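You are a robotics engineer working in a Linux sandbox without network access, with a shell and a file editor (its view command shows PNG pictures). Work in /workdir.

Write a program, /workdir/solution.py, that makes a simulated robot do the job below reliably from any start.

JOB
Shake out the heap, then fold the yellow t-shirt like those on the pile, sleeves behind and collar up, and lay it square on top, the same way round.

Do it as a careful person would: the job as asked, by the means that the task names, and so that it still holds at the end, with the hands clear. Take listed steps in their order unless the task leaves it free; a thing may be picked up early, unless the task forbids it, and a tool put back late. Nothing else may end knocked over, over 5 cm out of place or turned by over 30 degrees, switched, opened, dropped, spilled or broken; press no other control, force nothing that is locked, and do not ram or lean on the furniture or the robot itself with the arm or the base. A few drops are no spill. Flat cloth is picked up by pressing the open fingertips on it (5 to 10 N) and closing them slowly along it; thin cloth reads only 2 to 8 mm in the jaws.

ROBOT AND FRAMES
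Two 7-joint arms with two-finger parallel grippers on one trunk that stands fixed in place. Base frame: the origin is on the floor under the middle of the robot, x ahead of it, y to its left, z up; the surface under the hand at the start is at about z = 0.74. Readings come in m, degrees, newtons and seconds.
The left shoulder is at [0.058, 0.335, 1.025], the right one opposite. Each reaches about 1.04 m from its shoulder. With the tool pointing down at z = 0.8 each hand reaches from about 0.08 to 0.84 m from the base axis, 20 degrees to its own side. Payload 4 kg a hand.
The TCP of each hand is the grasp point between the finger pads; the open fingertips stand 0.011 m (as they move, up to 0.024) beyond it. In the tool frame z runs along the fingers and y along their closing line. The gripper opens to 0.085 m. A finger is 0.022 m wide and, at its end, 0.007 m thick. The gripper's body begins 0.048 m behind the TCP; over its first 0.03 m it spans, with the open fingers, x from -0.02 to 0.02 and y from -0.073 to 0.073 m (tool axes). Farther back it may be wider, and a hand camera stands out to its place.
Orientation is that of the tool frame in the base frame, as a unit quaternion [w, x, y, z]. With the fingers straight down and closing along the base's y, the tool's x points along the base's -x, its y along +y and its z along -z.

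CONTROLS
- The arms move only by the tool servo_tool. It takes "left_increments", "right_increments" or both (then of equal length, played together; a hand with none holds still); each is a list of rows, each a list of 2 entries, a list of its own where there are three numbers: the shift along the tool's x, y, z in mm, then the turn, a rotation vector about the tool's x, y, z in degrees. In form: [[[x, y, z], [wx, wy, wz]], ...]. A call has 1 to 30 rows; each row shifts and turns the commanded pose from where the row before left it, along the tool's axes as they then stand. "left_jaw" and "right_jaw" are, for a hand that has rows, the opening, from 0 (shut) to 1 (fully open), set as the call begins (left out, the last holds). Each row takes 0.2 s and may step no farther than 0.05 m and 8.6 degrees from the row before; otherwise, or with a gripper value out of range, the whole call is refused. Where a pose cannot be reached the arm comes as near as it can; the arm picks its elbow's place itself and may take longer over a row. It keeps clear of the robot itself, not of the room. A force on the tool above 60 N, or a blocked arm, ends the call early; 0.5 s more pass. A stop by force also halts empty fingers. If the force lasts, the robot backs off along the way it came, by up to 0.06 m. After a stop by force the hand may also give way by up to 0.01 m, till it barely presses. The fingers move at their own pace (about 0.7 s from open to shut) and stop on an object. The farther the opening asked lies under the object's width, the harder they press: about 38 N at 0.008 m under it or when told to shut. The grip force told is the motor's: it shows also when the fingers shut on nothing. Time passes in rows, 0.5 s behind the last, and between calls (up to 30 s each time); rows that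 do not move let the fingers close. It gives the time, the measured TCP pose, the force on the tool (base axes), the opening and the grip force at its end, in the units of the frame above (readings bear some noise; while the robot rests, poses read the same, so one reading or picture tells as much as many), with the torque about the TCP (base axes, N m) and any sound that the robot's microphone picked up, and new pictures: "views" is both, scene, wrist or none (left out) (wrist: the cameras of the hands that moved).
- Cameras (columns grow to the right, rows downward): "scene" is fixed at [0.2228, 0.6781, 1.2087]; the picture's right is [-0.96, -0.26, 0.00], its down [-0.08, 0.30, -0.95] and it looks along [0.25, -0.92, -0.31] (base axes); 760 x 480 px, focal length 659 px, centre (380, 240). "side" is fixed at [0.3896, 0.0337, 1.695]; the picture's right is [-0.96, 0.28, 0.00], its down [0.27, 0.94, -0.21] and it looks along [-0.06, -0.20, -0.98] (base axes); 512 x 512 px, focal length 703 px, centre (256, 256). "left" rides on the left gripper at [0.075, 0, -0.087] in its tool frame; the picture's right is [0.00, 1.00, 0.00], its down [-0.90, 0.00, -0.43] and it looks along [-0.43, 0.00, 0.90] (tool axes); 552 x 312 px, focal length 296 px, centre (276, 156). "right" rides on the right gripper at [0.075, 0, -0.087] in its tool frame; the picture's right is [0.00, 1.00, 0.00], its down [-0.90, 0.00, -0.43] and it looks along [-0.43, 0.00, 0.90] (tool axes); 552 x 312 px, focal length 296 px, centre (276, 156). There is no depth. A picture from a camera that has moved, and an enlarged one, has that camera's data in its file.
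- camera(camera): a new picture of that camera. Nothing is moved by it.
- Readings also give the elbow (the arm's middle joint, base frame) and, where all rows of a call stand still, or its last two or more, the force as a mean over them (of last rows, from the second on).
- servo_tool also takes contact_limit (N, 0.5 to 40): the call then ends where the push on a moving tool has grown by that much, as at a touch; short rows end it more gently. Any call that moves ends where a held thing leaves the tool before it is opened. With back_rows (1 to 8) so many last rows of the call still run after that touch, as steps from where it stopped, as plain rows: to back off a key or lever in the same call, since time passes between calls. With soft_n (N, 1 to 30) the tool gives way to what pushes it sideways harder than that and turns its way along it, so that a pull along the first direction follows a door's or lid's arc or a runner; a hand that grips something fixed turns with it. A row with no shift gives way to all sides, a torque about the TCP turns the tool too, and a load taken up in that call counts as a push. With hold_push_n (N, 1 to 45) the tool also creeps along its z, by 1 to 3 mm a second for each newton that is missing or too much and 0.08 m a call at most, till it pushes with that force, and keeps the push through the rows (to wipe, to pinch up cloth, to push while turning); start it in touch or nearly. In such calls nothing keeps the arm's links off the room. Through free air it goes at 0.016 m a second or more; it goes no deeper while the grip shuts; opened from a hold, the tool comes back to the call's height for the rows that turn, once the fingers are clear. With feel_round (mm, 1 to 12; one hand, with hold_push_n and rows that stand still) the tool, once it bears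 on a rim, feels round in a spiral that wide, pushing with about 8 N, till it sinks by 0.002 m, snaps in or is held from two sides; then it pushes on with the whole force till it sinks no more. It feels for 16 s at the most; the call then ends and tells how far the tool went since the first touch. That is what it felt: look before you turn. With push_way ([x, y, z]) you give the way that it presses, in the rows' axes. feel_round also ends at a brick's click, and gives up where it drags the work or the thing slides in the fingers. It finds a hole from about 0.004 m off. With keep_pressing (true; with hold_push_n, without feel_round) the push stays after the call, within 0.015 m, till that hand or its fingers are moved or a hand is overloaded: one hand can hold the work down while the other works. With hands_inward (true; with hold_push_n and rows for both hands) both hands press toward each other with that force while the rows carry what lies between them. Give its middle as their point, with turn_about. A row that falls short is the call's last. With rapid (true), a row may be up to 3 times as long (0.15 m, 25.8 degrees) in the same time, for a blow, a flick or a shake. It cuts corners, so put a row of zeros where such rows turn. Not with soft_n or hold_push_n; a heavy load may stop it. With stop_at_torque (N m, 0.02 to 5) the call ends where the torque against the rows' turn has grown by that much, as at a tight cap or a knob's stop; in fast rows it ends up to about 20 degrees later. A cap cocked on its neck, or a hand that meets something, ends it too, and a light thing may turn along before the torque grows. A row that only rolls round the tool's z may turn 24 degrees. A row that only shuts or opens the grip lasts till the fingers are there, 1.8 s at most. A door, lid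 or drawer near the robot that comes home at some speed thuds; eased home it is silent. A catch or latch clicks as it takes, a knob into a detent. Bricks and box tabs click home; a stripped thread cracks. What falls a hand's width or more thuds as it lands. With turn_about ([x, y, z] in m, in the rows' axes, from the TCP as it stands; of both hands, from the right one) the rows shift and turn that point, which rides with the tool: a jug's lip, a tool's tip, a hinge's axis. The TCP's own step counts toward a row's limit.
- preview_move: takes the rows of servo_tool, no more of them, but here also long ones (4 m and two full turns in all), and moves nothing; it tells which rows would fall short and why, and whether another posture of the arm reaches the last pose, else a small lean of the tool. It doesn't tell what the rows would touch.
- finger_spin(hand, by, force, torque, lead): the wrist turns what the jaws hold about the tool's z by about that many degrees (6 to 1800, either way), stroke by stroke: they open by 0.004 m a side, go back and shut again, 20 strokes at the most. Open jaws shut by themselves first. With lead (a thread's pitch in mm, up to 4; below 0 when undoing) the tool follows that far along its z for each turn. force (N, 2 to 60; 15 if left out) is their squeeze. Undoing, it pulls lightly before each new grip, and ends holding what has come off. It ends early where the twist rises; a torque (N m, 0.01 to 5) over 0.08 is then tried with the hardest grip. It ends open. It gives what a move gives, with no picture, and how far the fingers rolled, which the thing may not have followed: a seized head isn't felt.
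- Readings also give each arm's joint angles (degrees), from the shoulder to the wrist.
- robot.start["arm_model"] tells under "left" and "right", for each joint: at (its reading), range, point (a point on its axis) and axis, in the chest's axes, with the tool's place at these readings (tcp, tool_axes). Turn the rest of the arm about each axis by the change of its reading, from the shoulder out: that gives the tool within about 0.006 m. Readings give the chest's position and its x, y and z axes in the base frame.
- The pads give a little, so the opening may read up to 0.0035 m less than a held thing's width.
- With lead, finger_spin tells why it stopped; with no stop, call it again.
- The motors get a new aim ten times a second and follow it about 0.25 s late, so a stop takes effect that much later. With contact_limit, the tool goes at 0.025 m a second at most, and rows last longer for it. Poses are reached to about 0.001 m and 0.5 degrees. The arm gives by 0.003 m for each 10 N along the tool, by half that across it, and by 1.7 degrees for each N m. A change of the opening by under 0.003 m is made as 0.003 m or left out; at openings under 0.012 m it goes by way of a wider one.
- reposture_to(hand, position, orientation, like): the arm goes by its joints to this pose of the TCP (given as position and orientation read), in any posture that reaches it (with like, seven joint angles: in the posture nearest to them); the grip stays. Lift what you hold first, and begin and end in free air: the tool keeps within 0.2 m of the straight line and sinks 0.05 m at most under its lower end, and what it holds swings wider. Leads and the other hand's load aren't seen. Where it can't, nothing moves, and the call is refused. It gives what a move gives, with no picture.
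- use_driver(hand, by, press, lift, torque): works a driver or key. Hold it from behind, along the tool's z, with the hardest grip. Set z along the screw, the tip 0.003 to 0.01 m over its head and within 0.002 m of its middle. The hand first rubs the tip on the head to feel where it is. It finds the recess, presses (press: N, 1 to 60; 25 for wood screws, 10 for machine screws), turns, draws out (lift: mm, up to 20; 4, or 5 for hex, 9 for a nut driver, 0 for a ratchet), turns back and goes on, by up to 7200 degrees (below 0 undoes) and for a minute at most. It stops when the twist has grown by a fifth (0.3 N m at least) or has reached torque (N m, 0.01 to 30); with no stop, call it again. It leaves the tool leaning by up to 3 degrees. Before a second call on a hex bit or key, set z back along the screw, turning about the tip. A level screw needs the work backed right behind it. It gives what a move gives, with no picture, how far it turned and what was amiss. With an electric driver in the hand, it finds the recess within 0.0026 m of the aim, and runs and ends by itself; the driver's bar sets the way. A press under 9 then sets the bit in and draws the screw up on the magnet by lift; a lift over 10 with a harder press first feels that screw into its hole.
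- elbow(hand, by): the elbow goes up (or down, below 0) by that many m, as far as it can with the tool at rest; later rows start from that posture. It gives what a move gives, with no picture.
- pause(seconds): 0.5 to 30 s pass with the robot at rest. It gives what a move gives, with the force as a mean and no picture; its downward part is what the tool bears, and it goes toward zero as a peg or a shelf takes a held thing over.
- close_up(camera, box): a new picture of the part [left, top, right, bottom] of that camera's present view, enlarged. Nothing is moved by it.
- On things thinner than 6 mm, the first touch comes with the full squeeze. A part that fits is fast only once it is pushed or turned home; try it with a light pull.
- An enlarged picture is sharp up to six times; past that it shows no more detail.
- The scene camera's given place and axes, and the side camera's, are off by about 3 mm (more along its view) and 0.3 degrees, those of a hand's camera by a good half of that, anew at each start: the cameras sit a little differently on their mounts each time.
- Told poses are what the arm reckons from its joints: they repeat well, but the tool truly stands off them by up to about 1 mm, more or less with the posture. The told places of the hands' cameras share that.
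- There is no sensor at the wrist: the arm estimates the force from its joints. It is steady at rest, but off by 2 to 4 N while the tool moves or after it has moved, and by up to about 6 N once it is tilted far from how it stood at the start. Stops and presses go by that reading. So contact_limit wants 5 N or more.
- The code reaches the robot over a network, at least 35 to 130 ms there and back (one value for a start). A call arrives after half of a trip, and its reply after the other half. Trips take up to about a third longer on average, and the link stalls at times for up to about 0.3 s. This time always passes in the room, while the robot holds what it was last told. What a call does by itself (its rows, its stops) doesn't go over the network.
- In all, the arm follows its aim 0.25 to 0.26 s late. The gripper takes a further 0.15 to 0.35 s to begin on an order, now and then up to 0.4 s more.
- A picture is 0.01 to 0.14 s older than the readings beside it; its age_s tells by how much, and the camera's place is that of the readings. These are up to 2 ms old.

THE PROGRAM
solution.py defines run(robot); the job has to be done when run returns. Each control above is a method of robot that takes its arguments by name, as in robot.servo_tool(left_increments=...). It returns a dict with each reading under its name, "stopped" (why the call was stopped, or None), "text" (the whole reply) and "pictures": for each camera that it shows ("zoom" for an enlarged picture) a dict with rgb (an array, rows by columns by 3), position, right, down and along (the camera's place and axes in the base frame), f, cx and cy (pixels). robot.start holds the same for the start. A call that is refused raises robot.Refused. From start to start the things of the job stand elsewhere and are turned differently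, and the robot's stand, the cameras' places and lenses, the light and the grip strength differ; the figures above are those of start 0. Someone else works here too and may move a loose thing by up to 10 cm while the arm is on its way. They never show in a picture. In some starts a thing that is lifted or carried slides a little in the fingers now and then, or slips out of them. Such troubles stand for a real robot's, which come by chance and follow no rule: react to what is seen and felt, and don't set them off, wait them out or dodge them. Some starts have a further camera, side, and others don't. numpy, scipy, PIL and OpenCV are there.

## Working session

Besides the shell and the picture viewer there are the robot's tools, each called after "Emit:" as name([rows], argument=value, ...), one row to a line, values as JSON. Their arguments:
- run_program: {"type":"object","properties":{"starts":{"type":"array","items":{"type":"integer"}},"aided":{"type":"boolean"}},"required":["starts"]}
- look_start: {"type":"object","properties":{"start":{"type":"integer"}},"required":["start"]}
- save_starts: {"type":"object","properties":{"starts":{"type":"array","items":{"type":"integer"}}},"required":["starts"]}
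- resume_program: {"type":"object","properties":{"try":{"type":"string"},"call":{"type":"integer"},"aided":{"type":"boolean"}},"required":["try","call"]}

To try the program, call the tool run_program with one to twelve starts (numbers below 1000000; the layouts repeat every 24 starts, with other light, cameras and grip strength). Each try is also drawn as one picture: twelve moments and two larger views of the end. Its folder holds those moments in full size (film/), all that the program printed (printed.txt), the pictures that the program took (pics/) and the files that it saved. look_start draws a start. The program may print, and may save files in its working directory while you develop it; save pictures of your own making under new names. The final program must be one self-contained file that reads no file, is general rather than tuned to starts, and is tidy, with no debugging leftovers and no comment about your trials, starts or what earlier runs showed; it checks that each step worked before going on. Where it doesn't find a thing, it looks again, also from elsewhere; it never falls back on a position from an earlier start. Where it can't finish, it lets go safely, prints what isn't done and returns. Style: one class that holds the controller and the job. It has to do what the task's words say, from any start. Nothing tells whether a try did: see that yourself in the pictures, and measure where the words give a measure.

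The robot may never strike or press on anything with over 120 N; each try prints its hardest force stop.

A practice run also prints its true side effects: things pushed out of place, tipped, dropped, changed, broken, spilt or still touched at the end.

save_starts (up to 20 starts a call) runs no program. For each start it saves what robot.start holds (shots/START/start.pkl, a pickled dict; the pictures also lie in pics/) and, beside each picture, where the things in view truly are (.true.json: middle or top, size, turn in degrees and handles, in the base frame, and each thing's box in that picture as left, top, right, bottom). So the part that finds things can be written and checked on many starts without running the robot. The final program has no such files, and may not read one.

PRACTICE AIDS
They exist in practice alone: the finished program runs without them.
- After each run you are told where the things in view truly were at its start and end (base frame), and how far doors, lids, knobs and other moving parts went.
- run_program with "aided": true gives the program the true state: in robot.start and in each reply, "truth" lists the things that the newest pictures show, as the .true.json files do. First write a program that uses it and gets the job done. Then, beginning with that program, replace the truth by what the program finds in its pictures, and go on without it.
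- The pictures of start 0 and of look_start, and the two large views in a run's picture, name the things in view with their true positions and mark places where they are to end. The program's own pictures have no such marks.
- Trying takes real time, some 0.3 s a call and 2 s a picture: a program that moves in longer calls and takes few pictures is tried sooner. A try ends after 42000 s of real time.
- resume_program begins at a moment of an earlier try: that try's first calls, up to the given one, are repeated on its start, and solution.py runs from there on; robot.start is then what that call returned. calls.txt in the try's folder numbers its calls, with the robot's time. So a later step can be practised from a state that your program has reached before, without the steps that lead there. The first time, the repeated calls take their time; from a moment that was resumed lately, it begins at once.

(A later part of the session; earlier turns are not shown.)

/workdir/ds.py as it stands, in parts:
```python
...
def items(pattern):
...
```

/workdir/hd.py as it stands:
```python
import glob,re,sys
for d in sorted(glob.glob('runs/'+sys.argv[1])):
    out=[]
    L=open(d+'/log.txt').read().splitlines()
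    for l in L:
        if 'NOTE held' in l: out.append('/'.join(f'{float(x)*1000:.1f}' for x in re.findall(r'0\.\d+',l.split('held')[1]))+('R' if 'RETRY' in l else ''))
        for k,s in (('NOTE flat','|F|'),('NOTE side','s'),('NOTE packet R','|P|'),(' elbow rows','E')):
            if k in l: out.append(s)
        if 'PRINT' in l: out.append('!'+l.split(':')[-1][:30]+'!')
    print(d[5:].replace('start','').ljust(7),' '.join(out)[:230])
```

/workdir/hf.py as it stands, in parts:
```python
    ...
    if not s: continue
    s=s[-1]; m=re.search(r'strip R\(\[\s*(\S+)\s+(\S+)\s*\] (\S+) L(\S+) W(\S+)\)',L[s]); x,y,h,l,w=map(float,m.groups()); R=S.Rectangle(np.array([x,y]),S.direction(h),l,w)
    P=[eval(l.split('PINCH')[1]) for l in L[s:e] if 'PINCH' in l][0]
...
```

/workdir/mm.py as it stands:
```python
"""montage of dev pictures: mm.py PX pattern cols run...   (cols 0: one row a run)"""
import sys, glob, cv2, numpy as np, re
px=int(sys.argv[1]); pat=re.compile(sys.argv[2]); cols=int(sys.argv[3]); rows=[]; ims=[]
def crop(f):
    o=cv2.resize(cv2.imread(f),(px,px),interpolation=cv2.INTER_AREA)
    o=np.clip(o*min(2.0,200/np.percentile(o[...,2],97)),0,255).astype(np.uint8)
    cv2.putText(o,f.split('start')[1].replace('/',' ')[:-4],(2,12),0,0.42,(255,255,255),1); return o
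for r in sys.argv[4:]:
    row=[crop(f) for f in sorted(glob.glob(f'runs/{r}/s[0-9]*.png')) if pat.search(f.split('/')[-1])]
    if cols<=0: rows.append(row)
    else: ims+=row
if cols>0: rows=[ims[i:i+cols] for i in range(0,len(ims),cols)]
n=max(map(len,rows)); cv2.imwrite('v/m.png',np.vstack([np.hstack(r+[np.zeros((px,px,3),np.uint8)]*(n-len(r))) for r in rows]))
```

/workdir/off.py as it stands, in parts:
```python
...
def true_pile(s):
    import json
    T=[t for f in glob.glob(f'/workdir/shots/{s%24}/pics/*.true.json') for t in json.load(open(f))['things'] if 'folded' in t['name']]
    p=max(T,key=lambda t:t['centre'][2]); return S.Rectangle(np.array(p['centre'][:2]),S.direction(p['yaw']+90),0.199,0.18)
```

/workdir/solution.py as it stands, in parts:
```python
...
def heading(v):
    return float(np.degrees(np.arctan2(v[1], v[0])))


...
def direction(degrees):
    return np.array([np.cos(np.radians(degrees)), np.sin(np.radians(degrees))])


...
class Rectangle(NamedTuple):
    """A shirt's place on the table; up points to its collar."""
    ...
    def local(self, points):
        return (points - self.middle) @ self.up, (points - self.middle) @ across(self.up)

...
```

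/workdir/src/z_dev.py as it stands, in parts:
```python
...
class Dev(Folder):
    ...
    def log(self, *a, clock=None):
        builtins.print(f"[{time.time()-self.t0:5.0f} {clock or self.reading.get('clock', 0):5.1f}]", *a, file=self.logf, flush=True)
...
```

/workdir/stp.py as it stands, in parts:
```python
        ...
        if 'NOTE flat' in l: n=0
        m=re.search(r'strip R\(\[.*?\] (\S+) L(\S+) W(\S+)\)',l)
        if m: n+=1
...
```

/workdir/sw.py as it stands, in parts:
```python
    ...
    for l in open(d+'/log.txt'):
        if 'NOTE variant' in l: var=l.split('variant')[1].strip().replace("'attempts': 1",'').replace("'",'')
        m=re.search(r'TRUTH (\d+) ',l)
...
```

```bash
cd /workdir; for d in runs/017_*; do echo "== $(basename $d) $(head -1 $d/log.txt | sed 's/.*variant//')"; grep -E "NECK|NOTE test|NOTE smooth|NOTE square|PRINT" $d/log.txt | cut -c14-150; done; python3 hd.py '017_*'; python3 mm.py 300 '_end' 6 '017_*'
```

```text
== 017_start0  {'attempts': 1, 'HALF_ROLLS': (-70, 45)}
 NOTE NECK -70>45 last ahead 26 z 15 [0.0036, 0.0036]
 NOTE smooth 0.046
 NOTE square False sun [0.026 0.016] turn -8.689 waves 1.037 over 0.085
 NOTE smooth 0.058
== 017_start10  {'attempts': 1, 'tests': (-45, 0, 80)}
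 NOTE NECK -45>-45 ahead -31 z 29 [0.0032, 0.0041]
 NOTE NECK back ahead -28 z 19 [0.0032, 0.0041]
 NOTE NECK -45>0 ahead -32 z 29 [0.0032, 0.0041]
 NOTE NECK back ahead -32 z 26 [0.0032, 0.0035]
 NOTE NECK -45>80 ahead 28 z 20 [0.0027, 0.0035]
 NOTE NECK back ahead 0 z 44 [0.0024, 0.0035]
 NOTE NECK -45>45 last ahead 21 z 6 [0.0024, 0.0035]
 NOTE smooth 0.048
 NOTE square False sun [0.027 0.008] turn -3.052 waves 1.067 over 0.018
 NOTE smooth 0.038
== 017_start12  {'attempts': 1, 'tests': (80, -45, 0)}
 NOTE NECK -45>80 ahead 24 z 17 [0.004, 0.0036]
 NOTE NECK back ahead -27 z 40 [0.0036, 0.0032]
 NOTE NECK -45>-45 ahead -22 z 39 [0.0036, 0.0032]
 NOTE NECK back ahead -28 z 24 [0.0036, 0.0032]
 NOTE NECK -45>0 ahead -0 z 42 [0.0036, 0.0032]
 NOTE NECK back ahead -27 z 17 [0.0036, 0.0032]
 NOTE NECK -45>45 last ahead 11 z 11 [0.0036, 0.0036]
 NOTE smooth 0.059
 NOTE square False sun [0.026 0.012] turn -3.613 waves 1.233 over 0.026
 NOTE smooth 0.003
== 017_start14  {'attempts': 1}
 NOTE NECK -45>45 last ahead 21 z 15 [0.0031, 0.0024]
 NOTE smooth 0.079
 NOTE square: no print
 NOTE smooth 0.055
== 017_start15  {'attempts': 1, 'tests': (0, 80, -45)}
 NOTE NECK -45>0 ahead -20 z 40 [0.0036, 0.0036]
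 NOTE NECK back ahead -28 z 26 [0.0036, 0.0036]
 NOTE NECK -45>80 ahead 20 z 11 [0.0032, 0.0036]
 NOTE NECK back ahead -30 z 28 [0.0036, 0.0036]
 NOTE NECK -45>-45 ahead -25 z 32 [0.0036, 0.0036]
 NOTE NECK back ahead -29 z 21 [0.0036, 0.0036]
 NOTE NECK -45>45 last ahead 20 z 12 [0.0032, 0.0036]
 NOTE smooth 0.013
 NOTE square False sun [0.015 0.013] turn -4.814 waves 1.017 over 0.024
 NOTE smooth 0.041
== 017_start19  {'attempts': 1}
 NOTE NECK -45>45 last ahead 26 z 12 [0.0019, 0.0035]
 NOTE smooth 0.019
 NOTE square False sun [ 0.022 -0.016] turn 2.697 waves 1.102 over 0.091
 NOTE smooth 0.041
== 017_start22  {'attempts': 1, 'HALF_ROLLS': (-70, 45), 'tests': (-70, 70, 0)}
 NOTE NECK -70>-70 ahead -29 z 29 [0.0032, 0.0036]
 NOTE NECK back ahead -27 z 18 [0.0032, 0.0036]
 NOTE NECK -70>70 ahead 30 z 23 [0.0032, 0.0032]
 NOTE NECK back ahead -34 z 24 [0.0029, 0.0032]
 NOTE NECK -70>0 ahead 9 z 41 [0.0032, 0.0029]
 NOTE NECK back ahead -29 z 15 [0.0029, 0.0029]
 NOTE NECK -70>45 last ahead 10 z 10 [0.0032, 0.0032]
 NOTE smooth 0.055
 NOTE square False sun [0.03  0.011] turn 4.788 waves 1.146 over 0.025
 NOTE smooth 0.007
== 017_start3  {'attempts': 1, 'HALF_ROLLS': (0, 50)}
 NOTE NECK 0>50 last ahead -12 z 43 [0.0029, 0.0029]
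 NOTE smooth 0.116
 NOTE smooth 0.003
 NOTE square True sun [0.001 0.004] turn 5.696 waves 0.984 over 0.019
 NOTE smooth 0.003
== 017_start4  {'attempts': 1, 'HALF_ROLLS': (0, 50), 'tests': (0, 80)}
 NOTE NECK 0>0 ahead -21 z 32 [0.0025, 0.0045]
 NOTE NECK back ahead -19 z 43 [0.0025, 0.004]
 NOTE NECK 0>80 ahead -20 z 33 [0.0025, 0.0035]
 NOTE NECK back ahead -17 z 49 [0.0025, 0.0035]
 NOTE NECK 0>50 last ahead -19 z 31 [0.0025, 0.0035]
 NOTE smooth 0.133
 NOTE smooth 0.034
 NOTE square True sun [0.007 0.004] turn 3.209 waves 1.017 over 0.015
 NOTE smooth 0.034
== 017_start5  {'attempts': 1}
 NOTE NECK -45>45 last ahead 0 z 11 [0.0032, 0.0036]
 NOTE smooth 0.096
 NOTE square: no print
 NOTE smooth 0.069
== 017_start7  {'attempts': 1}
 NOTE NECK -45>45 last ahead 29 z 21 [0.0032, 0.004]
 NOTE smooth 0.012
 NOTE square False sun [ 0.013 -0.001] turn -3.763 waves 1.129 over 0.034
 NOTE smooth 0.064
== 017_start9  {'attempts': 1, 'HALF_ROLLS': (0, 50), 'tests': (80, 0)}
 NOTE NECK 0>80 ahead -2 z 42 [0.0039, 0.0031]
 NOTE NECK back ahead -21 z 37 [0.0036, 0.0029]
 NOTE NECK 0>0 ahead -17 z 39 [0.0039, 0.0029]
 NOTE NECK back ahead -21 z 38 [0.0036, 0.0029]
 NOTE NECK 0>50 last ahead -4 z 31 [0.0039, 0.0029]
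 NOTE smooth 0.061
 NOTE smooth 0.008
 NOTE square True sun [0.024 0.012] turn 4.125 waves 0.963 over 0.018
 NOTE smooth 0.008
017_0   4.9/3.2 E E 2.3/2.9 |F| 3.6/3.6 s 3.6/3.2 s 3.6/4.0 |P| E 5.9/5.9R
017_10  4.1/4.1 E 4.1/3.2 |F| 2.7/4.1 s 3.5/5.9 s 4.1/3.5 |P| E 9.2/7.6
017_12  3.6/3.6 E 3.2/3.6 |F| 3.6/3.6 s E 4.4/6.0 s E 4.0/4.8 |P| E 6.0/8.8
017_14  E 4.1/1.9 1.9/3.6 |F| 1.9/4.1 s 3.1 4.3 5.3 s 2.9/3.6 |P| 4.3/2.4
017_15  2.8/3.6 E 3.6/4.0 |F| 3.2/2.0 6.4 s 3.6/2.4 s 4.0/4.0 |P| 7.6/8.4R
017_19  4.0/3.2 E 3.2/3.2 |F| 3.2/3.5 s 3.2/4.5 s 4.0/4.0 |P| 6.4/6.7R
017_22  4.3/4.0 E 2.3/2.9 |F| 3.6/3.2 s E 4.0/4.0 s 3.6/3.6 |P| E 7.6/7.2
017_3   4.5/3.8 E 3.8/2.6 |F| 3.2/4.5 s 2.6/4.8 2.6 s E E 3.2/3.2 |P| E 6.7/7.0
017_4   E 4.5/3.2 E 3.5/2.7 |F| 2.7/2.0 s 3.2/4.7 s E E 4.5/2.7 |P| E 4.7/5.3
017_5   3.2/2.7 3.6/2.7 |F| 2.7/3.2 s 2.7/4.8 s 3.6/3.6 |P| 5.3/4.4
017_7   4.4/4.4 E 4.0/2.9 |F| 4.0/3.2 2.9 s 4.0/4.4 s 4.0/4.0 |P| E 6.8/5.2R
017_9   3.9/3.6 E 3.1/2.3 |F| 3.1/3.9 s 3.6/5.2 s 3.6/4.7 |P| E 4.7/3.6
```

View /workdir/v/m.png

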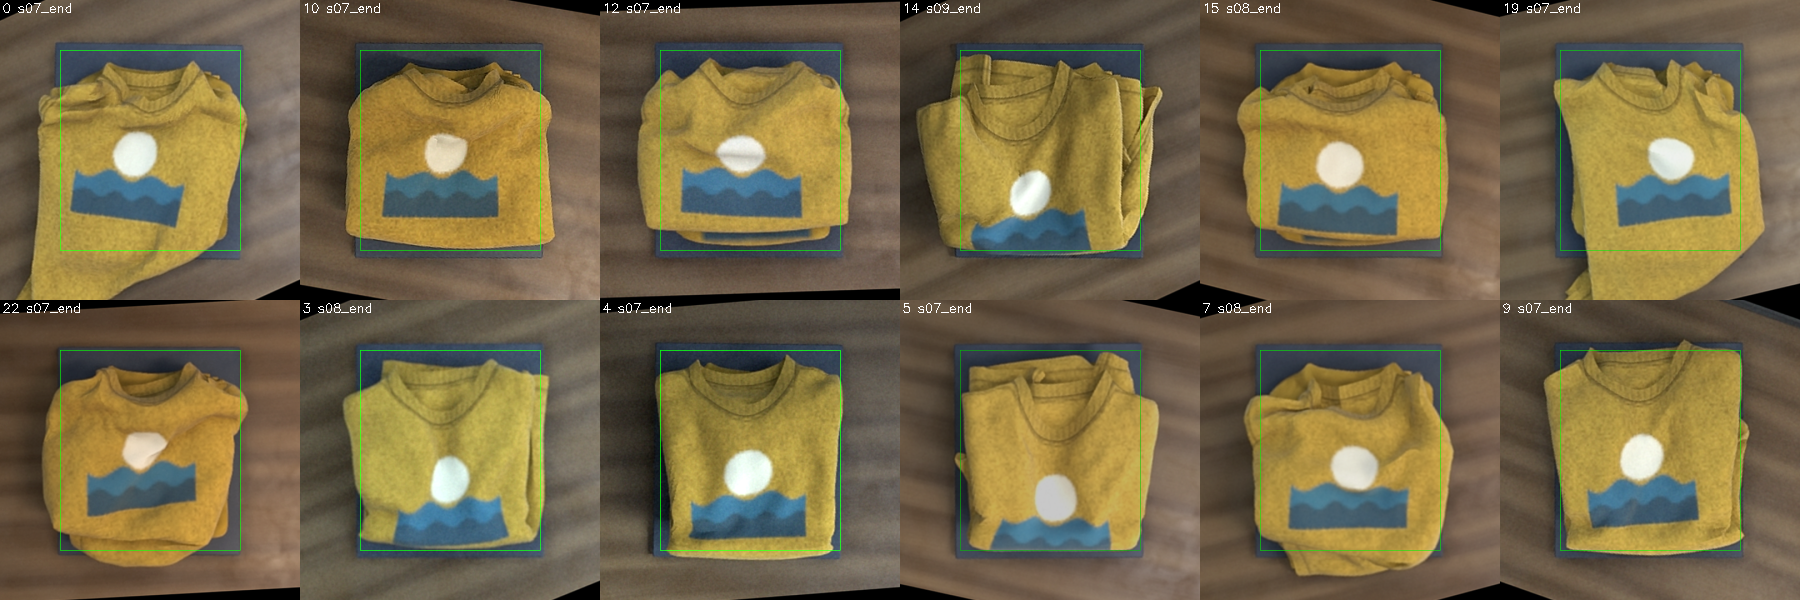

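```bash
cd /workdir && cat pk.py; python3 pk.py '017_*'; for d in runs/017_*; do echo "$(basename $d | cut -c10-) $(grep -E 'strip R' $d/log.txt | tail -1 | sed 's/.*strip//' | cut -c1-44) $(grep -E 'NOTE draw' $d/log.txt | cut -c19-) $(grep -E 'NOTE packet R' $d/log.txt | cut -c19-)"; done
```

```text
"""upright crops of the packet looks: pk.py glob..."""
import sys,glob,re,cv2,numpy as np
ims=[]
for g in sys.argv[1:]:
  for d in sorted(glob.glob('runs/'+g)):
    k=None
    for l in open(d+'/log.txt'):
        m=re.search(r'TRUTH (\d+) ',l)
        if m: k=int(m.group(1))
        m=re.search(r'NOTE packet fit R\(\[.*?\] (\S+) L(\S+) W(\S+)\)',l)
        if m:
            i=cv2.imread(f'{d}/s{k:02d}.png'); h=float(m.group(1))
            M=cv2.getRotationMatrix2D((270.,270.),-h,1.0); M[:,2]+=np.array([130,140])-270
            o=cv2.warpAffine(i,M,(260,280),flags=cv2.INTER_CUBIC); o=np.clip(o*min(2.0,215/np.percentile(o[...,2],97)),0,255).astype(np.uint8)
            cv2.putText(o,f"{d[5:].replace('start','')} L{m.group(2)} W{m.group(3)}",(2,12),0,.42,(255,255,255),1); ims.append(o)
cols=6; ims+=[ims[0]*0]*(-len(ims)%cols)
cv2.imwrite('v/m.png',np.vstack([np.hstack(ims[i:i+cols]) for i in range(0,len(ims),cols)]))
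0  R([0.465 0.132] -143.6 L0.390 W0.168) call   draw 0.02  packet R([0.525 0.187] 30.4 L0.198 W0.195)
10  R([0.524 0.147] -150.4 L0.390 W0.175) call   draw 0.08  packet R([0.532 0.154] 30.1 L0.198 W0.198)
12  R([0.515 0.159] -148.5 L0.390 W0.174) call   draw 0.08  packet R([0.519 0.157] 32.0 L0.184 W0.199)
14  R([0.665 0.344] 160.4 L0.378 W0.171) call 8  draw 0.12  packet R([0.645 0.345] -19.7 L0.194 W0.207)
15  R([0.519 0.189] -146.7 L0.389 W0.175) call   draw 0.08  packet R([0.529 0.189] 32.5 L0.189 W0.195)
19  R([0.621 0.182] -138.8 L0.396 W0.178) call   draw 0.12  packet R([0.604 0.167] 38.3 L0.195 W0.178)
22  R([0.572 0.11 ] -141.3 L0.398 W0.165) call   draw 0.12  packet R([0.548 0.097] 35.8 L0.193 W0.200)
3  R([0.57  0.109] -151.4 L0.392 W0.170) call   draw 0.12  packet R([0.551 0.094] 28.6 L0.180 W0.170)
4  R([0.618 0.122] -147.9 L0.396 W0.167) call   draw 0.1  packet R([0.611 0.119] 33.1 L0.203 W0.163)
5  R([0.609 0.001] 140.0 L0.393 W0.167) call 6  draw 0.12  packet R([0.593 0.017] -38.5 L0.183 W0.179)
7  R([0.622 0.177] -141.3 L0.393 W0.165) call   draw 0.02  packet R([0.687 0.234] 37.2 L0.203 W0.188)
9  R([0.517 0.039] -146.6 L0.391 W0.174) call   draw 0.06  packet R([0.547 0.051] 34.1 L0.201 W0.179)
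```

View /workdir/v/m.png

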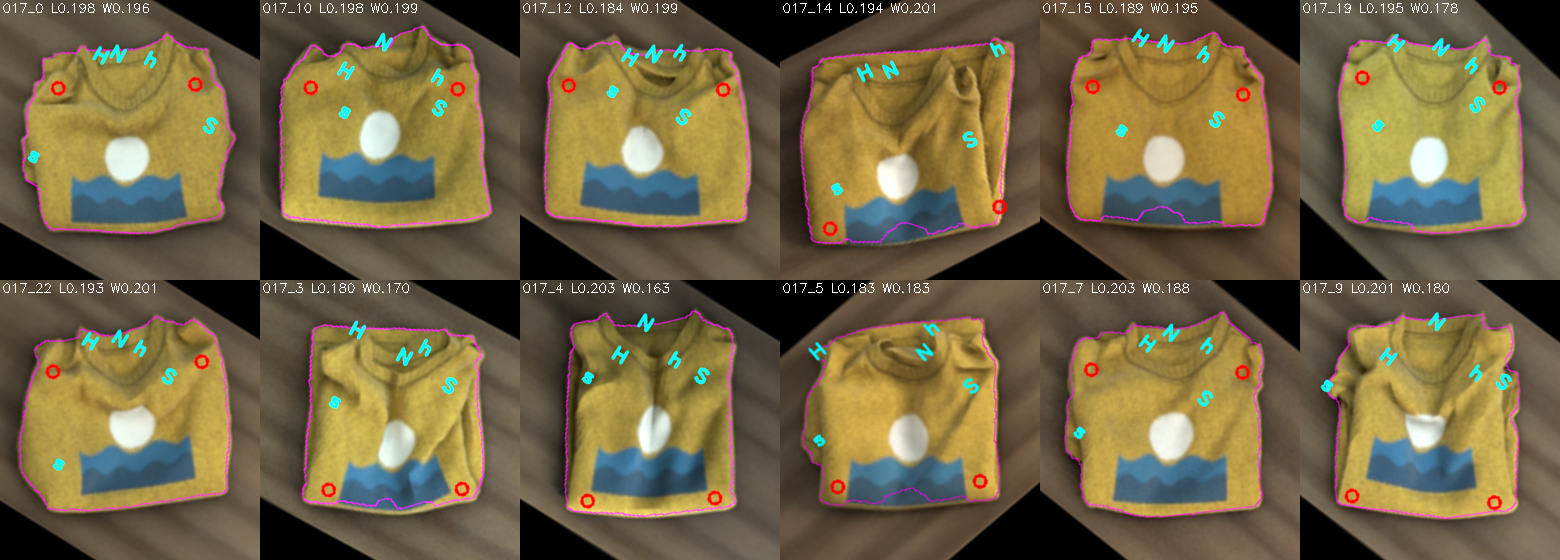

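```bash
cd /workdir && cat > ba.py <<'E'
"""strip, packet, end side by side: ba.py glob..."""
import sys,glob,re,cv2,numpy as np
cells=[]
def crop(f,h,w=190,ht=230,sc=0.85):
    i=cv2.imread(f); M=cv2.getRotationMatrix2D((270.,270.),-h,sc); M[:,2]+=np.array([w/2,ht/2])-270
    o=cv2.warpAffine(i,M,(w,ht),flags=cv2.INTER_AREA); return np.clip(o*min(2.0,215/np.percentile(o[...,2],97)),0,255).astype(np.uint8)
for g in sys.argv[1:]:
  for d in sorted(glob.glob('runs/'+g)):
    k=None; row=[]; strip=None
    for l in open(d+'/log.txt'):
        m=re.search(r'TRUTH (\d+) ',l)
        if m: k=int(m.group(1))
        m=re.search(r'strip R\(\[.*?\] (\S+) L(\S+) W(\S+)\)',l)
        if m: strip=(k,float(m.group(1)),m.group(3))
        m=re.search(r'NOTE packet fit R\(\[.*?\] (\S+) L(\S+) W(\S+)\)',l)
        if m and strip:
            row=[crop(f'{d}/s{strip[0]:02d}.png',strip[1]+180*0,130,230,.54),crop(f'{d}/s{k:02d}.png',float(m.group(1)))]
            e=[f for f in sorted(glob.glob(d+'/s*_end.png')) if int(f[-10:-8])>k]
            row.append(crop(e[0],0,220,230,.47) if e else np.zeros((230,220,3),np.uint8))
            o=np.hstack(row); cv2.putText(o,f"{d[5:].replace('start','')} sW{strip[2]} L{m.group(2)} W{m.group(3)}",(2,11),0,.42,(255,255,255),1); cells.append(o); strip=None
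cols=3; cells+=[cells[0]*0]*(-len(cells)%cols)
cv2.imwrite('v/m.png',np.vstack([np.hstack(cells[i:i+cols]) for i in range(0,len(cells),cols)]))
E
python3 ba.py '014_*' '013_start1[0159]' '013_start22' '013_start0'; grep -n "mode" src_v3/*.py | cut -c1-200 | head -20
```

```text
src_v3/a_head.py:103:    return ndimage.map_coordinates(values, np.moveaxis(cell_of(places), -1, 0), order=1, mode="nearest")
src_v3/c_vision.py:184:        rim = ndimage.gaussian_filter1d(outline(shirt), 1.0, axis=0, mode="wrap")
src_v3/c_vision.py:190:        peaks = (sharpness == ndimage.maximum_filter1d(sharpness, 21, mode="wrap")) & (sharpness > 0.008)
src_v3/d_job.py:78:        start, end = (np.array([self.near + x, self.work_middle()]) for x in ((0.06, 0.43) if self.V["mode"] == "Z" else (0.44, 0.08)))
src_v3/d_job.py:115:                if (area(view["blue"]) > 0.002) == (self.V["mode"] == "Z"):
src_v3/d_job.py:265:        if self.V["mode"] == "Z":
src_v3/y_gen.py:3:VARIANTS = {2: {'rounds': 4, 'drag': 0.04, 'flat_turn': 45, 'strip_turn': 30, 'mode': 'Z', 'side': 1, 'crease': -0.002, 'side_closing': 'across', 'side_bite': 0.024, 'z_height': 0.0,
```

View /workdir/v/m.png

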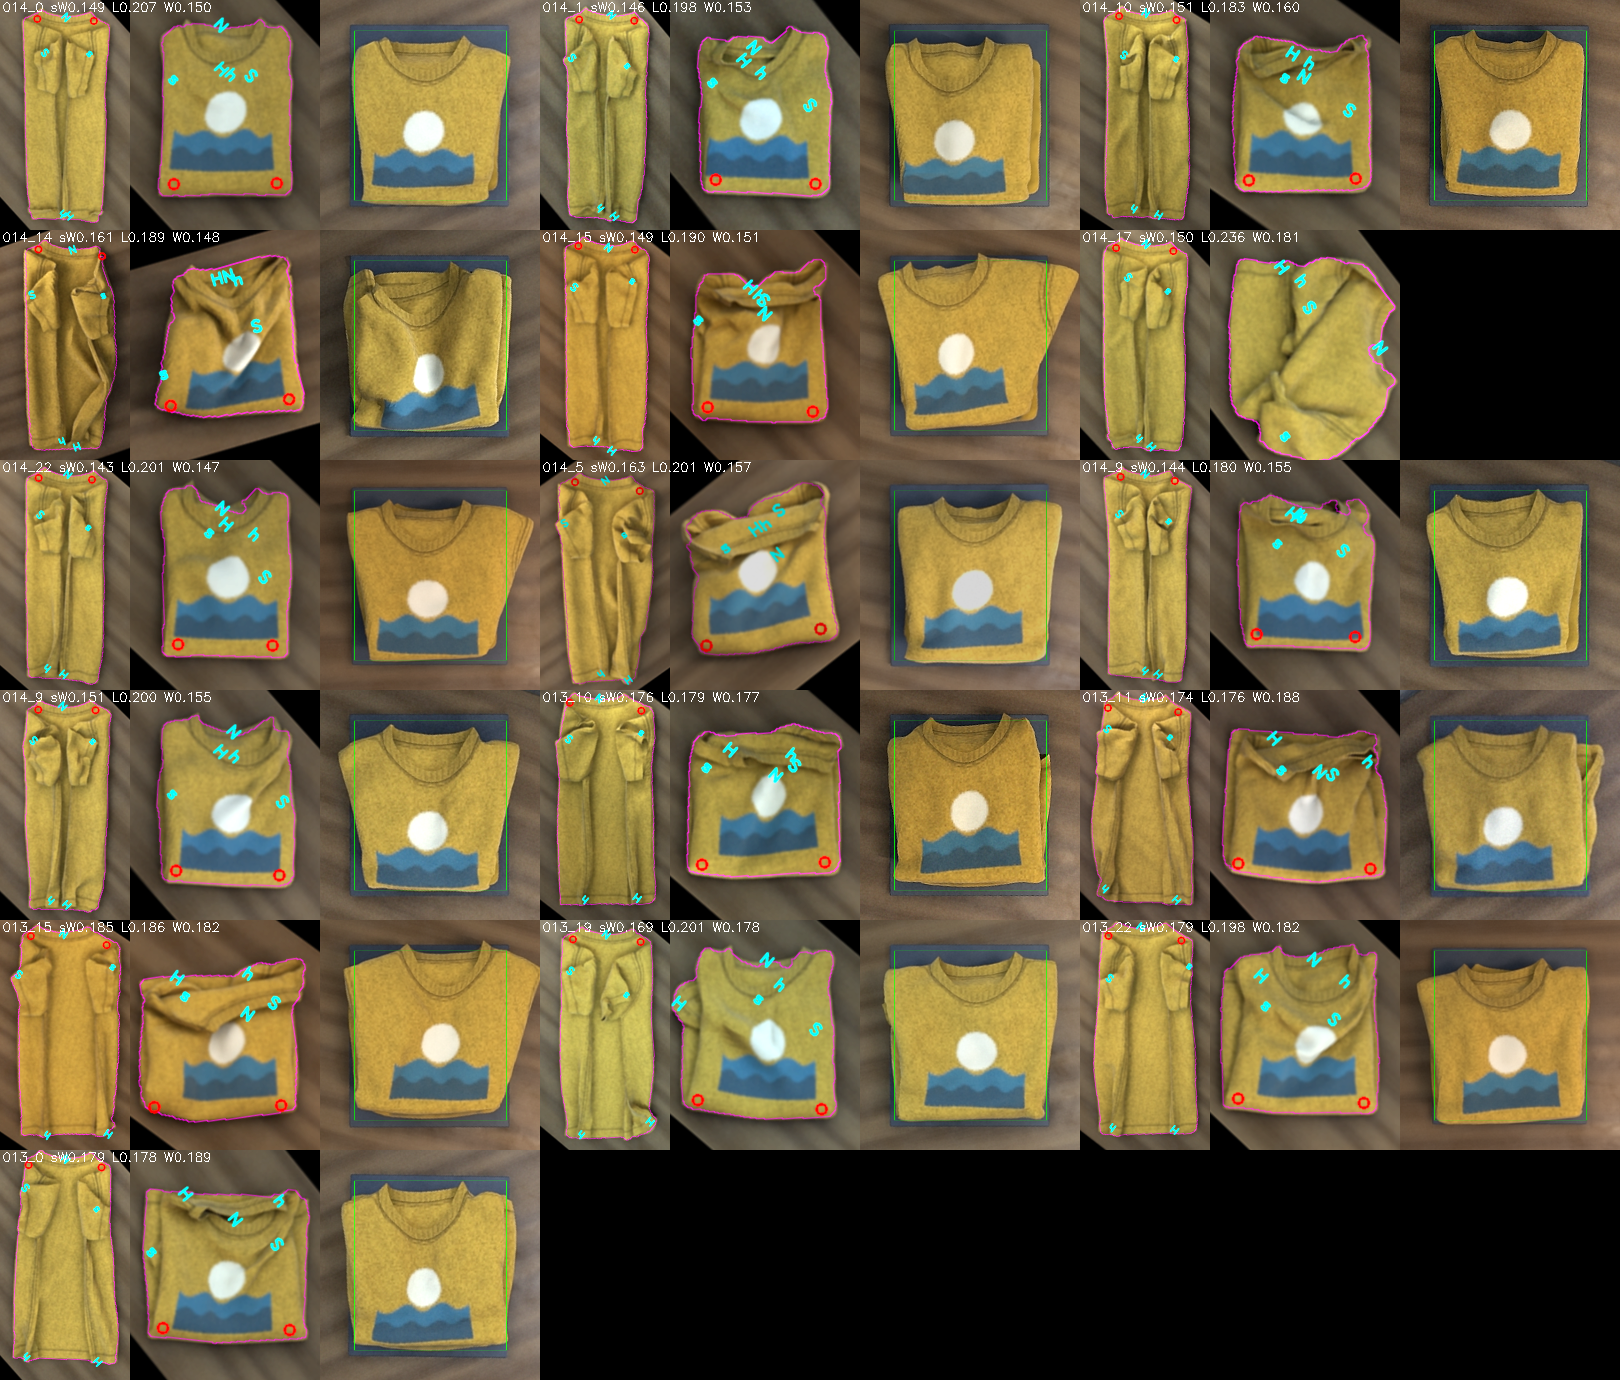

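```bash
cd /workdir && ls runs/017_start9/*.jpg runs/017_start4/*.jpg | xargs -n1 basename | tr '\n' ' '; python3 - <<'E'
import cv2,numpy as np,glob
rows=[]
for s in (9,4,3,5):
    row=[]
    for f in sorted(glob.glob(f'runs/017_start{s}/c*_carry.jpg')):
        i=cv2.imread(f); h=cv2.cvtColor(i,cv2.COLOR_BGR2HSV); m=(h[...,0]>15)&(h[...,0]<35)&(h[...,1]>150)&(h[...,2]>60)
        ys,xs=np.nonzero(m); c=(float(np.median(xs)),float(np.median(ys))-20) if len(xs) else (380,240)
        o=cv2.resize(cv2.getRectSubPix(i,(280,220),c),None,fx=1.6,fy=1.6,interpolation=cv2.INTER_CUBIC); row.append(np.clip(o*1.3,0,255).astype(np.uint8))
    rows.append(np.hstack(row))
cv2.imwrite('v/m.png',np.vstack(rows))
E
grep -n "" runs/017_start9/log.txt | tail -22 | cut -c1-190
```

```text
c1_carry.jpg c2_carry.jpg c3_carry.jpg c1_carry.jpg c2_carry.jpg c3_carry.jpg 110:[ 4249 199.9] TRUTH 6 {'centre': [0.539, 0.047, 0.755], 'top_z': 0.795, 'own_corners': [[0.569, 0.117, 0.75], [0.609, 0.035, 0.752], [0.618, 0.009, 0.752], [0.511, 0.147, 0.752]], 'lies_
111:[ 4249 199.9] NOTE packet fit R([0.544 0.05 ] 36.8 L0.201 W0.180) 0.004
112:[ 4249 199.9] NOTE packet R([0.547 0.051] 34.1 L0.201 W0.179)
113:[ 4249 199.9] NOTE smooth 0.061
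114:[ 4249 199.9] PINCH {'l': ([0.436, 0.061], 0, 0), 'r': ([0.516, -0.057], 0, 0)}
115:[ 4261 204.2] #84 servo_tool rows=7 {'rapid': True} | l 0.4303 0.0672 0.8691 E 0.16 0.14 1.39 F 0.2 -0.2 -0.5 w 28.3 | r 0.5195 -0.0643 0.8707 E 0.32 -0.21 1.34 F 0.5 0.9 0.2 w 28.1 
116:[ 4265 205.7] #85 elbow rows=0 {'hand': 'left', 'by': 0.1} | l 0.4304 0.0673 0.8692 E 0.18 0.18 1.40 F 0.3 -0.1 -0.8 w 28.3 | r 0.5195 -0.0642 0.8708 E 0.32 -0.21 1.34 F 0.4 1.4 -0.6 w 2
117:[ 4287 207.0] #86 servo_tool rows=4 {} | l 0.4302 0.0674 0.7707 E 0.26 0.16 1.35 F -0.1 1.3 2.6 w 28.3 | r 0.5195 -0.0649 0.7715 E 0.36 -0.20 1.29 F 0.2 1.0 4.3 w 28.1 
118:[ 4328 208.2] #87 servo_tool rows=3 {'hold_push_n': 7.0} | l 0.4312 0.0674 0.7694 E 0.26 0.16 1.35 F -1.6 2.7 7.6 w 28.3 | r 0.5198 -0.0641 0.7705 E 0.36 -0.20 1.29 F 0.3 0.3 6.4 w 28.1 
119:[ 4445 210.7] #88 servo_tool rows=2 {'hold_push_n': 7.0} | l 0.4311 0.0669 0.7700 E 0.26 0.16 1.36 F -0.1 2.5 6.7 w 4.7 | r 0.5197 -0.0641 0.7706 E 0.36 -0.20 1.29 F 1.5 1.1 6.7 w 3.6 
120:[ 4445 210.7] NOTE held [0.0047, 0.0036] 
121:[ 4525 213.0] #89 servo_tool rows=8 {} | l 0.5041 0.1142 1.0397 E 0.15 0.20 1.41 F 0.0 0.3 -1.3 w 4.4 | r 0.5910 -0.0121 1.0386 E 0.35 -0.20 1.30 F 0.8 1.3 0.9 w 3.6 
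122:[ 4632 216.8] #91 servo_tool rows=12 {} | l 0.7369 -0.2206 1.0299 E 0.33 0.08 1.23 F -1.2 -0.5 -1.9 w 4.4 | r 0.7879 -0.3683 1.0373 E 0.39 -0.38 1.28 F 2.7 0.5 0.6 w 3.1 
123:[ 4769 220.5] #93 servo_tool rows=15 {} | l 0.5426 -0.2952 0.8254 E 0.27 -0.01 1.15 F -0.6 1.5 3.9 w 4.4 | r 0.5959 -0.4398 0.8256 E 0.38 -0.41 1.28 F 1.2 1.1 2.6 w 3.1 
124:[ 4885 224.2] #95 servo_tool rows=2 {} | l 0.5429 -0.2953 0.8261 E 0.27 -0.01 1.15 F -0.7 0.5 0.1 w 24.4 | r 0.5957 -0.4407 0.8252 E 0.38 -0.41 1.28 F 2.3 1.3 2.2 w 23.9 
125:[ 4918 225.9] #96 servo_tool rows=5 {} | l 0.5428 -0.2943 0.9098 E 0.26 0.00 1.20 F -0.4 0.5 -0.9 w 24.4 | r 0.5963 -0.4405 0.9160 E 0.36 -0.40 1.31 F 1.0 2.0 0.6 w 23.9 
126:[ 4928 229.2] #97 servo_tool rows=7 {'rapid': True} | l 0.3633 0.3263 1.0840 E 0.06 0.31 1.44 F 0.0 1.6 0.1 w 85.3 | r 0.6033 -0.3384 1.1696 E 0.17 -0.34 1.43 F 0.5 3.1 0.0 w 85.3 
127:[ 4933 230.7] #98 servo_tool rows=1 {'views': 'wrist'} | r 0.6037 -0.3372 1.1696 E 0.18 -0.33 1.43 F 0.7 2.4 0.0 w 84.8 
128:[ 4933 230.7] NOTE smooth 0.008
129:[ 4934 230.7] NOTE square True sun [0.024 0.012] turn 4.125 waves 0.963 over 0.018
130:[ 4934 230.7] NOTE smooth 0.008
131:[ 4934 230.7] TRUTH end {'name': 'yellow t-shirt', 'centre': [0.644, -0.34, 0.803], 'corners': [[0.533, -0.292, 0.799], [0.601, -0.456, 0.8], [0.768, -0.389, 0.81], [0.686, -0.218, 0.789
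```

View /workdir/v/m.png

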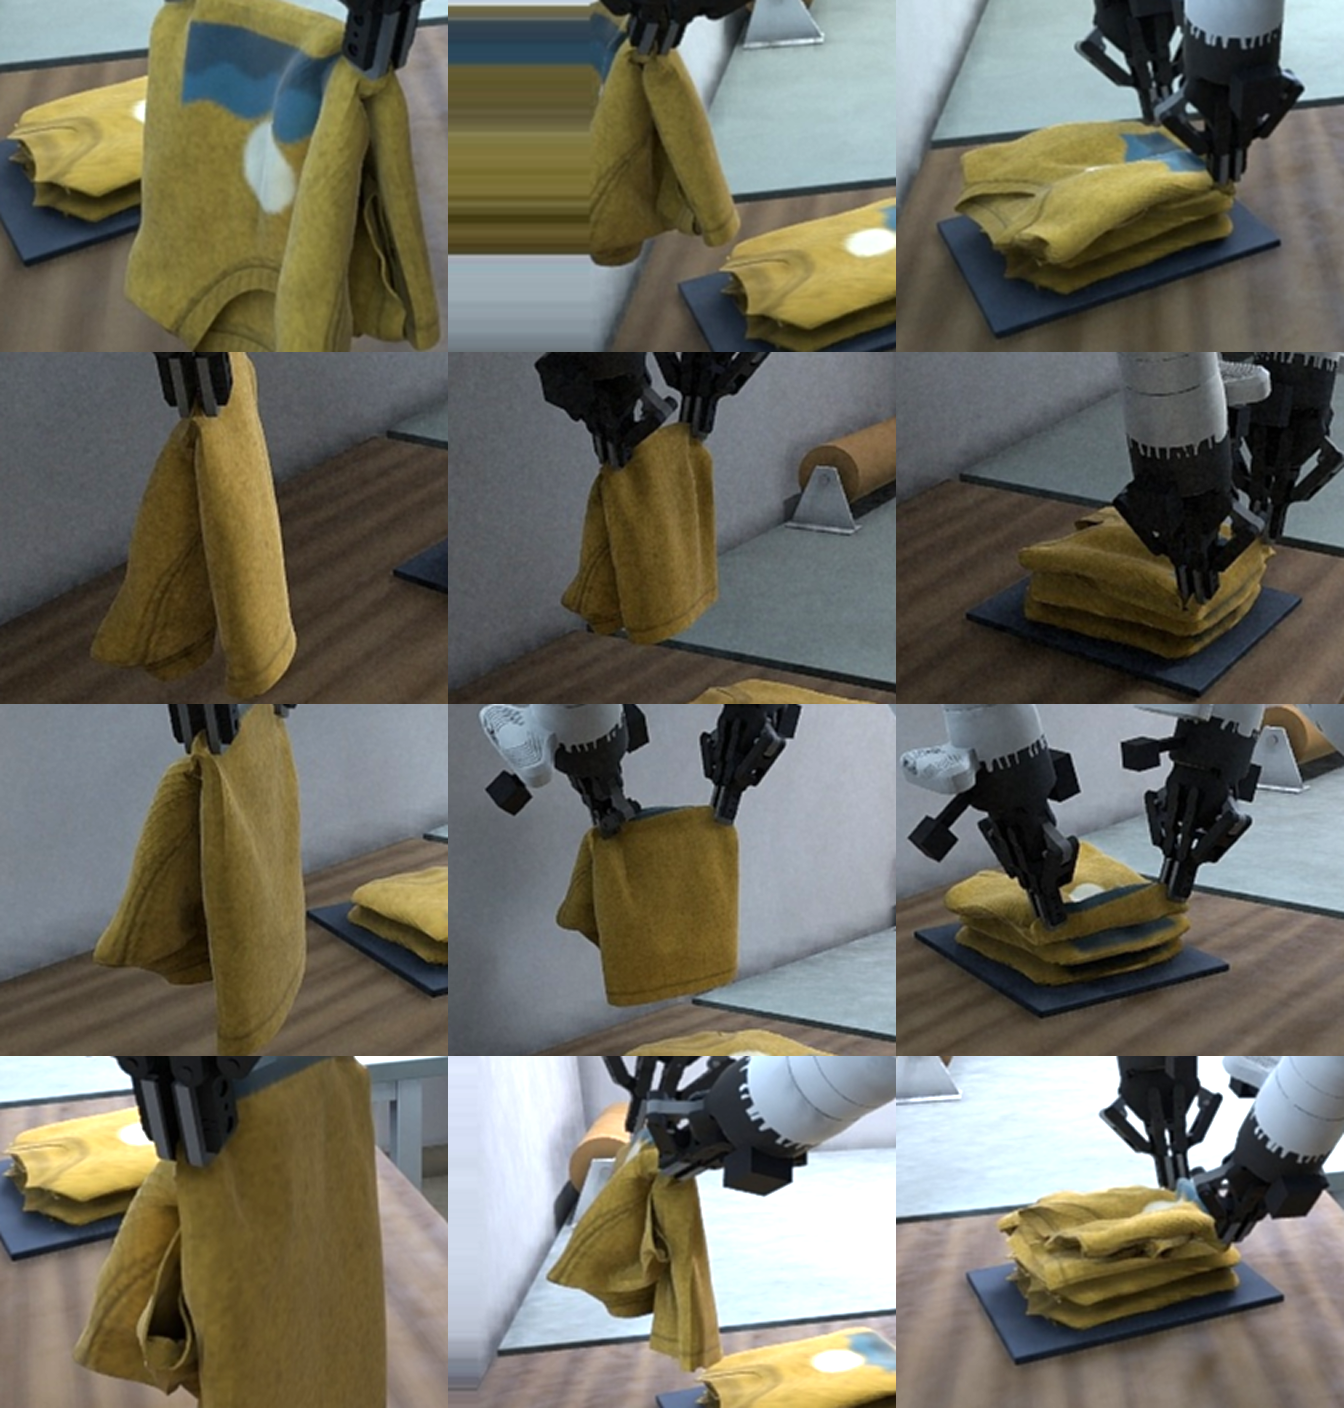

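```bash
cd /workdir && cat > sy.py <<'E'
"""symmetry of strips and ends: sy.py glob"""
import sys,glob,re,numpy as np
import solution as S, off
def R(m): x,y,h,l,w=map(float,m.groups()); return S.Rectangle(np.array([x,y]),S.direction(h),l,w)
P=r' R\(\[\s*(\S+)\s+(\S+)\s*\] (\S+) L(\S+) W(\S+)\)'
for g in sys.argv[1:]:
  for d in sorted(glob.glob('runs/'+g)):
    T=None; strip=None; out=''; var=''
    for l in open(d+'/log.txt'):
        if 'NOTE variant' in l: var=' '.join(f'{k[:4]}{k[-4:]}{v}' for k,v in eval(l.split('variant')[1]).items() if k not in('attempts',))
        m=re.search(r'TRUTH (\d+|end) (.*)',l)
        if m:
            T=eval(m.group(2))
            if m.group(1)=='end' and T:
                pile=off.true_pile(int(d.split('start')[1])); f=lambda p:'%4.0f,%4.0f'%tuple(1e3*np.array(pile.local(np.array(p[:2]))))
                a,b=pile.local(np.array(T['corners'])[:,:2])
                out+=f" | END N{f(T['neck'])} "+' '.join(f(p) for p in T['own_corners'])+f" box a{a.min()*1e3:4.0f}{a.max()*1e3:4.0f} b{b.min()*1e3:5.0f}{b.max()*1e3:4.0f} top{(T['top_z']-.789)*1e3:3.0f}"
        m=re.search('strip'+P,l)
        if m and T:
            s=R(m); a=lambda p:s.local(np.array(p[:2]))[1]*1e3
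            c=T['own_corners']
            out=f"h{S.heading(s.up):5.0f} W{s.width*1e3:3.0f} N{a(T['neck']):4.0f} hem{a(c[0]):4.0f}{a(c[1]):4.0f} slv{a(c[2]):4.0f}{a(c[3]):4.0f}"
    print(d[5:].replace('start','').ljust(7),out,var[:30])
E
python3 sy.py '013_*' '014_*' '016_*' '017_*'
```

```text
013_0   h -132 W179 N  -2 hem -61  73 slv  73 -56 | END N  90,   6   84,  51   85, -81   31, -57   30,  80 box a -87  86 b  -98  93 top 35 
013_1   h -134 W178 N   5 hem -50  50 slv  50 -53 | END N  89,  31   92,  62   73, -96   49, -47   15,  47 box a -88  78 b  -96 115 top 30 SIDEANCE0.008
013_10  h -142 W176 N  11 hem -59  39 slv  69 -64 | END N  99,   3   64,  12   55, -41   49, -37   44,  41 box a -84 102 b  -88  98 top 31 
013_11  h -135 W174 N  -3 hem -63  71 slv  66 -47 | END N  87,  10   80,  34   69,-113   42, -52   30,  16 box a -89  76 b -107 111 top 34 rejeonce1
013_14  h  168 W174 N  -1 hem -36  93 slv  63 -53 | END N  79,   9   77,  34   17,-129   37, -35  -23,  77 box a-104  78 b  -91  93 top 33 | END N  71,  16   72,  47   60, -79   34, -21   -3,  73 box a-102  72 b  -96 109 top 31 
013_15  h -146 W185 N  10 hem -73  40 slv  93 -79 | END N 102, -21   70,  54   83,-106   81, -90   47,  44 box a -83  78 b -137  97 top 35 SIDEANCE0.012
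013_17  h -136 W172 N   7 hem -79  46 slv  62 -51 | END N  85,   9   70,  49   46, -43   37, -20   37,  34 box a-100  95 b  -70 103 top 36 
013_19  h -140 W169 N   0 hem -81  47 slv  67 -34 | END N  86,  -8   44,  93   68, -81   27, -56   40,   7 box a -93  85 b  -97  96 top 35 
013_22  h -142 W179 N   7 hem -56  61 slv  64 -81 | END N  81,   8   55,  49   58, -51   32, -28   24,  29 box a -98  85 b  -90 112 top 36 SIDEANCE0.008
013_5   h  142 W166 N   1 hem -84  42 slv  63 -59 | END N  69, -42  111,  -3   91, -25   18, -71   99, 101 box a -95 119 b  -98 127 top 52 
013_7   h -143 W165 N  -2 hem -41  42 slv  56 -79 | END N  79,  -1   65,  41   40, -57   29, -12   -7,  52 box a-112  82 b -104  96 top 35 | END N  71, -17   53,  28  107, -74   28,-101   16,  21 box a-103 107 b -102 109 top 32 SIDEANCE0.008
013_9    tossirst1
014_0   h -132 W149 N  -2 hem  -7   7 slv  38 -42 | END N  89,   7   51,   9   41, -16   39, -43   53,  36 box a -98  85 b  -91  85 top 39 SLEEGRIP0.045
014_1   h -130 W146 N  -9 hem -15  13 slv  64 -35 | END N  87,  22   75,  20   58,  -5   22, -39   50,  43 box a -97  82 b  -67  88 top 38 STROROKE0.025
014_10  h -147 W151 N   3 hem -20  26 slv  45 -50 | END N  88,   1   83,  17   71, -11   18, -51   46,  14 box a -87  87 b  -86  90 top 37 STROROKE0.025 ARMHTUCK0.004
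014_11  h -141 W149 N  -9 hem -15  16 slv  68 -53 
014_14  h  161 W161 N  -5 hem -12  17 slv  71 -60 | END N  76,  18   97,  80   87, -59   26, -67  -32,  74 box a -90  89 b  -96  99 top 40 STROROKE0.025
014_15  h -141 W149 N  -4 hem -11  20 slv  59 -46 | END N  96,  29   73,  27   81, -89   99, -77   64,  33 box a -90  85 b -129 107 top 32 ARMHTUCK0.004
014_17  h -133 W150 N  -2 hem -12  12 slv  31 -41 rejeonce1
014_19  h -142 W137 N   0 hem -19  20 slv  45 -40 STROROKE0.025 ARMHTUCK0.004
014_22  h -139 W143 N  -5 hem   2  34 slv  46 -40 | END N  81,   4   73,  31   62, -60   48, -81   48,   7 box a -98  75 b -124  97 top 34 STROROKE0.025
014_5   h  144 W163 N   4 hem -38  13 slv  79 -31 | END N  80,  -8   47,  -1   62, -37   47, -56   24,  33 box a -93  81 b -107  82 top 36 
014_7   h -143 W142 N  -5 hem  -7  14 slv  48 -32 ARMHTUCK0.004
014_9   h -135 W151 N   7 hem   0  32 slv  62 -45 | END N  84,  -2   87,  16   78, -46   50, -66   43,  65 box a -94  71 b -101 110 top 33 STROROKE0.025 rejeonce1
016_0   h -144 W169 N  -3 hem -47  33 slv  65 -78 | END N  87,   9   28,  35 -121,  97  -43, -78   18,  58 box a-146 100 b -109  85 top 41 toss_end1
016_10  h -145 W178 N   2 hem -40  43 slv  70 -52 HALFNING0.03
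016_12  h -142 W171 N -10 hem -60  44 slv  65 -51 HALFROKE0.085
016_14  h  162 W185 N  -7 hem -39  71 slv  80 -71 | END N  59,  18 -128, 132  -77, 118  -63, -74  -41,  15 box a-191  86 b  -70 156 top 38 
016_15  h -149 W171 N  -2 hem -34  30 slv  67 -75 HALFNSET0.013
016_19  h -145 W167 N   0 hem -43  57 slv  68 -53 HALFROKE0.085 HALFNING0.03
016_22  h  145 W158 N  -3 hem -73  20 slv  70 -58 | END N  71,   7  -29, -42   55, -21   41, -62   16,  36 box a -95  81 b  -90  88 top 50 prefefer1 HALFNING0.03 toss_en
016_3   h  160 W169 N   1 hem -80  74 slv  87 -70 | END N  68,  -1  -10,  94   49, -61   29, -97  -68, 137 box a -81  83 b -109 140 top 40 prefefer1 HALFROKE0.085
016_4   h -150 W168 N  -2 hem -39  52 slv  60 -63 HALFNSET0.013 HALFROKE0.085
016_5   h -145 W173 N   2 hem -43  74 slv  74 -44 HALFNING0.03
016_7   h  143 W163 N  -5 hem -79  22 slv  79 -51 | END N  78,  11   66,  78   58, -22   29, -20   -5,  69 box a -90  86 b  -83  90 top 44 prefefer1
016_9   h -139 W174 N  -5 hem -36  60 slv  91 -65 HALFROKE0.085 HALFNING0.03
017_0   h -144 W168 N  -3 hem -39  29 slv  73 -59 | END N  80,   1 -130, 119 -112,  94  -10, -41    4,  91 box a-182  55 b  -88 156 top 40 HALFOLLS(-70, 45)
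017_10  h -150 W175 N  -0 hem -47  56 slv  71 -62 | END N  66,  -1   58,  31   45, -54   23, -54   24,  28 box a -87  62 b -100 102 top 47 testests(-45, 0, 80)
017_12  h -148 W174 N  -3 hem -66  31 slv  75 -76 | END N  87,  -3   67,  16   80, -39   25, -31   36,  32 box a -72  85 b  -93 103 top 46 testests(80, -45, 0)
017_14  h  160 W171 N   1 hem -41  84 slv  60 -41 | END N  71,  37   99,  66   61,-120    1, -68  -27,  86 box a -94 100 b -115 109 top 41 
017_15  h -147 W175 N  -7 hem -42  40 slv  68 -87 | END N  66,  14   80,  33   57, -44    9, -42    8,  40 box a -87  61 b  -86  96 top 46 testests(0, 80, -45)
017_19  h -139 W178 N  -6 hem -48  51 slv  88 -55 | END N  82,  -1 -127,  74 -127,  26   -6, -36   12,  50 box a-172  78 b  -99  95 top 31 
017_22  h -141 W165 N  -3 hem -35  35 slv  70 -57 | END N  73,   5   53,  49 -100,  59   57, -18  -30,  75 box a-102  73 b  -80  91 top 47 HALFOLLS(-70, 45) testests(-70
017_3   h -151 W170 N   5 hem -42  41 slv  72 -61 | END N  83,   6   87,  17   76, -39   33, -56   21,  51 box a -87  95 b -101  90 top 40 HALFOLLS(0, 50)
017_4   h -148 W167 N  -5 hem -46  44 slv  64 -57 | END N  82,   9   48,  14   47, -42   25, -42   17,  40 box a -99  80 b  -89  95 top 37 HALFOLLS(0, 50) testests(0, 80
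017_5   h  140 W167 N   9 hem -94  28 slv  65 -57 | END N  68,  -8   85,  11   98, -61    7, -68   -5,  82 box a -97  89 b  -79  83 top 41 
017_7   h -141 W165 N  -4 hem -33  42 slv  78 -50 | END N  69,   4   -2,  31 -106,  54  -15, -85  -19,  70 box a-134  79 b  -81  98 top 47 
017_9   h -147 W174 N   7 hem -48  53 slv  69 -77 | END N 104,  11   40,  37   32, -63   54, -75   61,  56 box a -91  96 b  -92 103 top 37 HALFOLLS(0, 50) testests(80, 0
```

```bash
cd /workdir && python3 ba.py '017_*'
```

```text
(no output)
```

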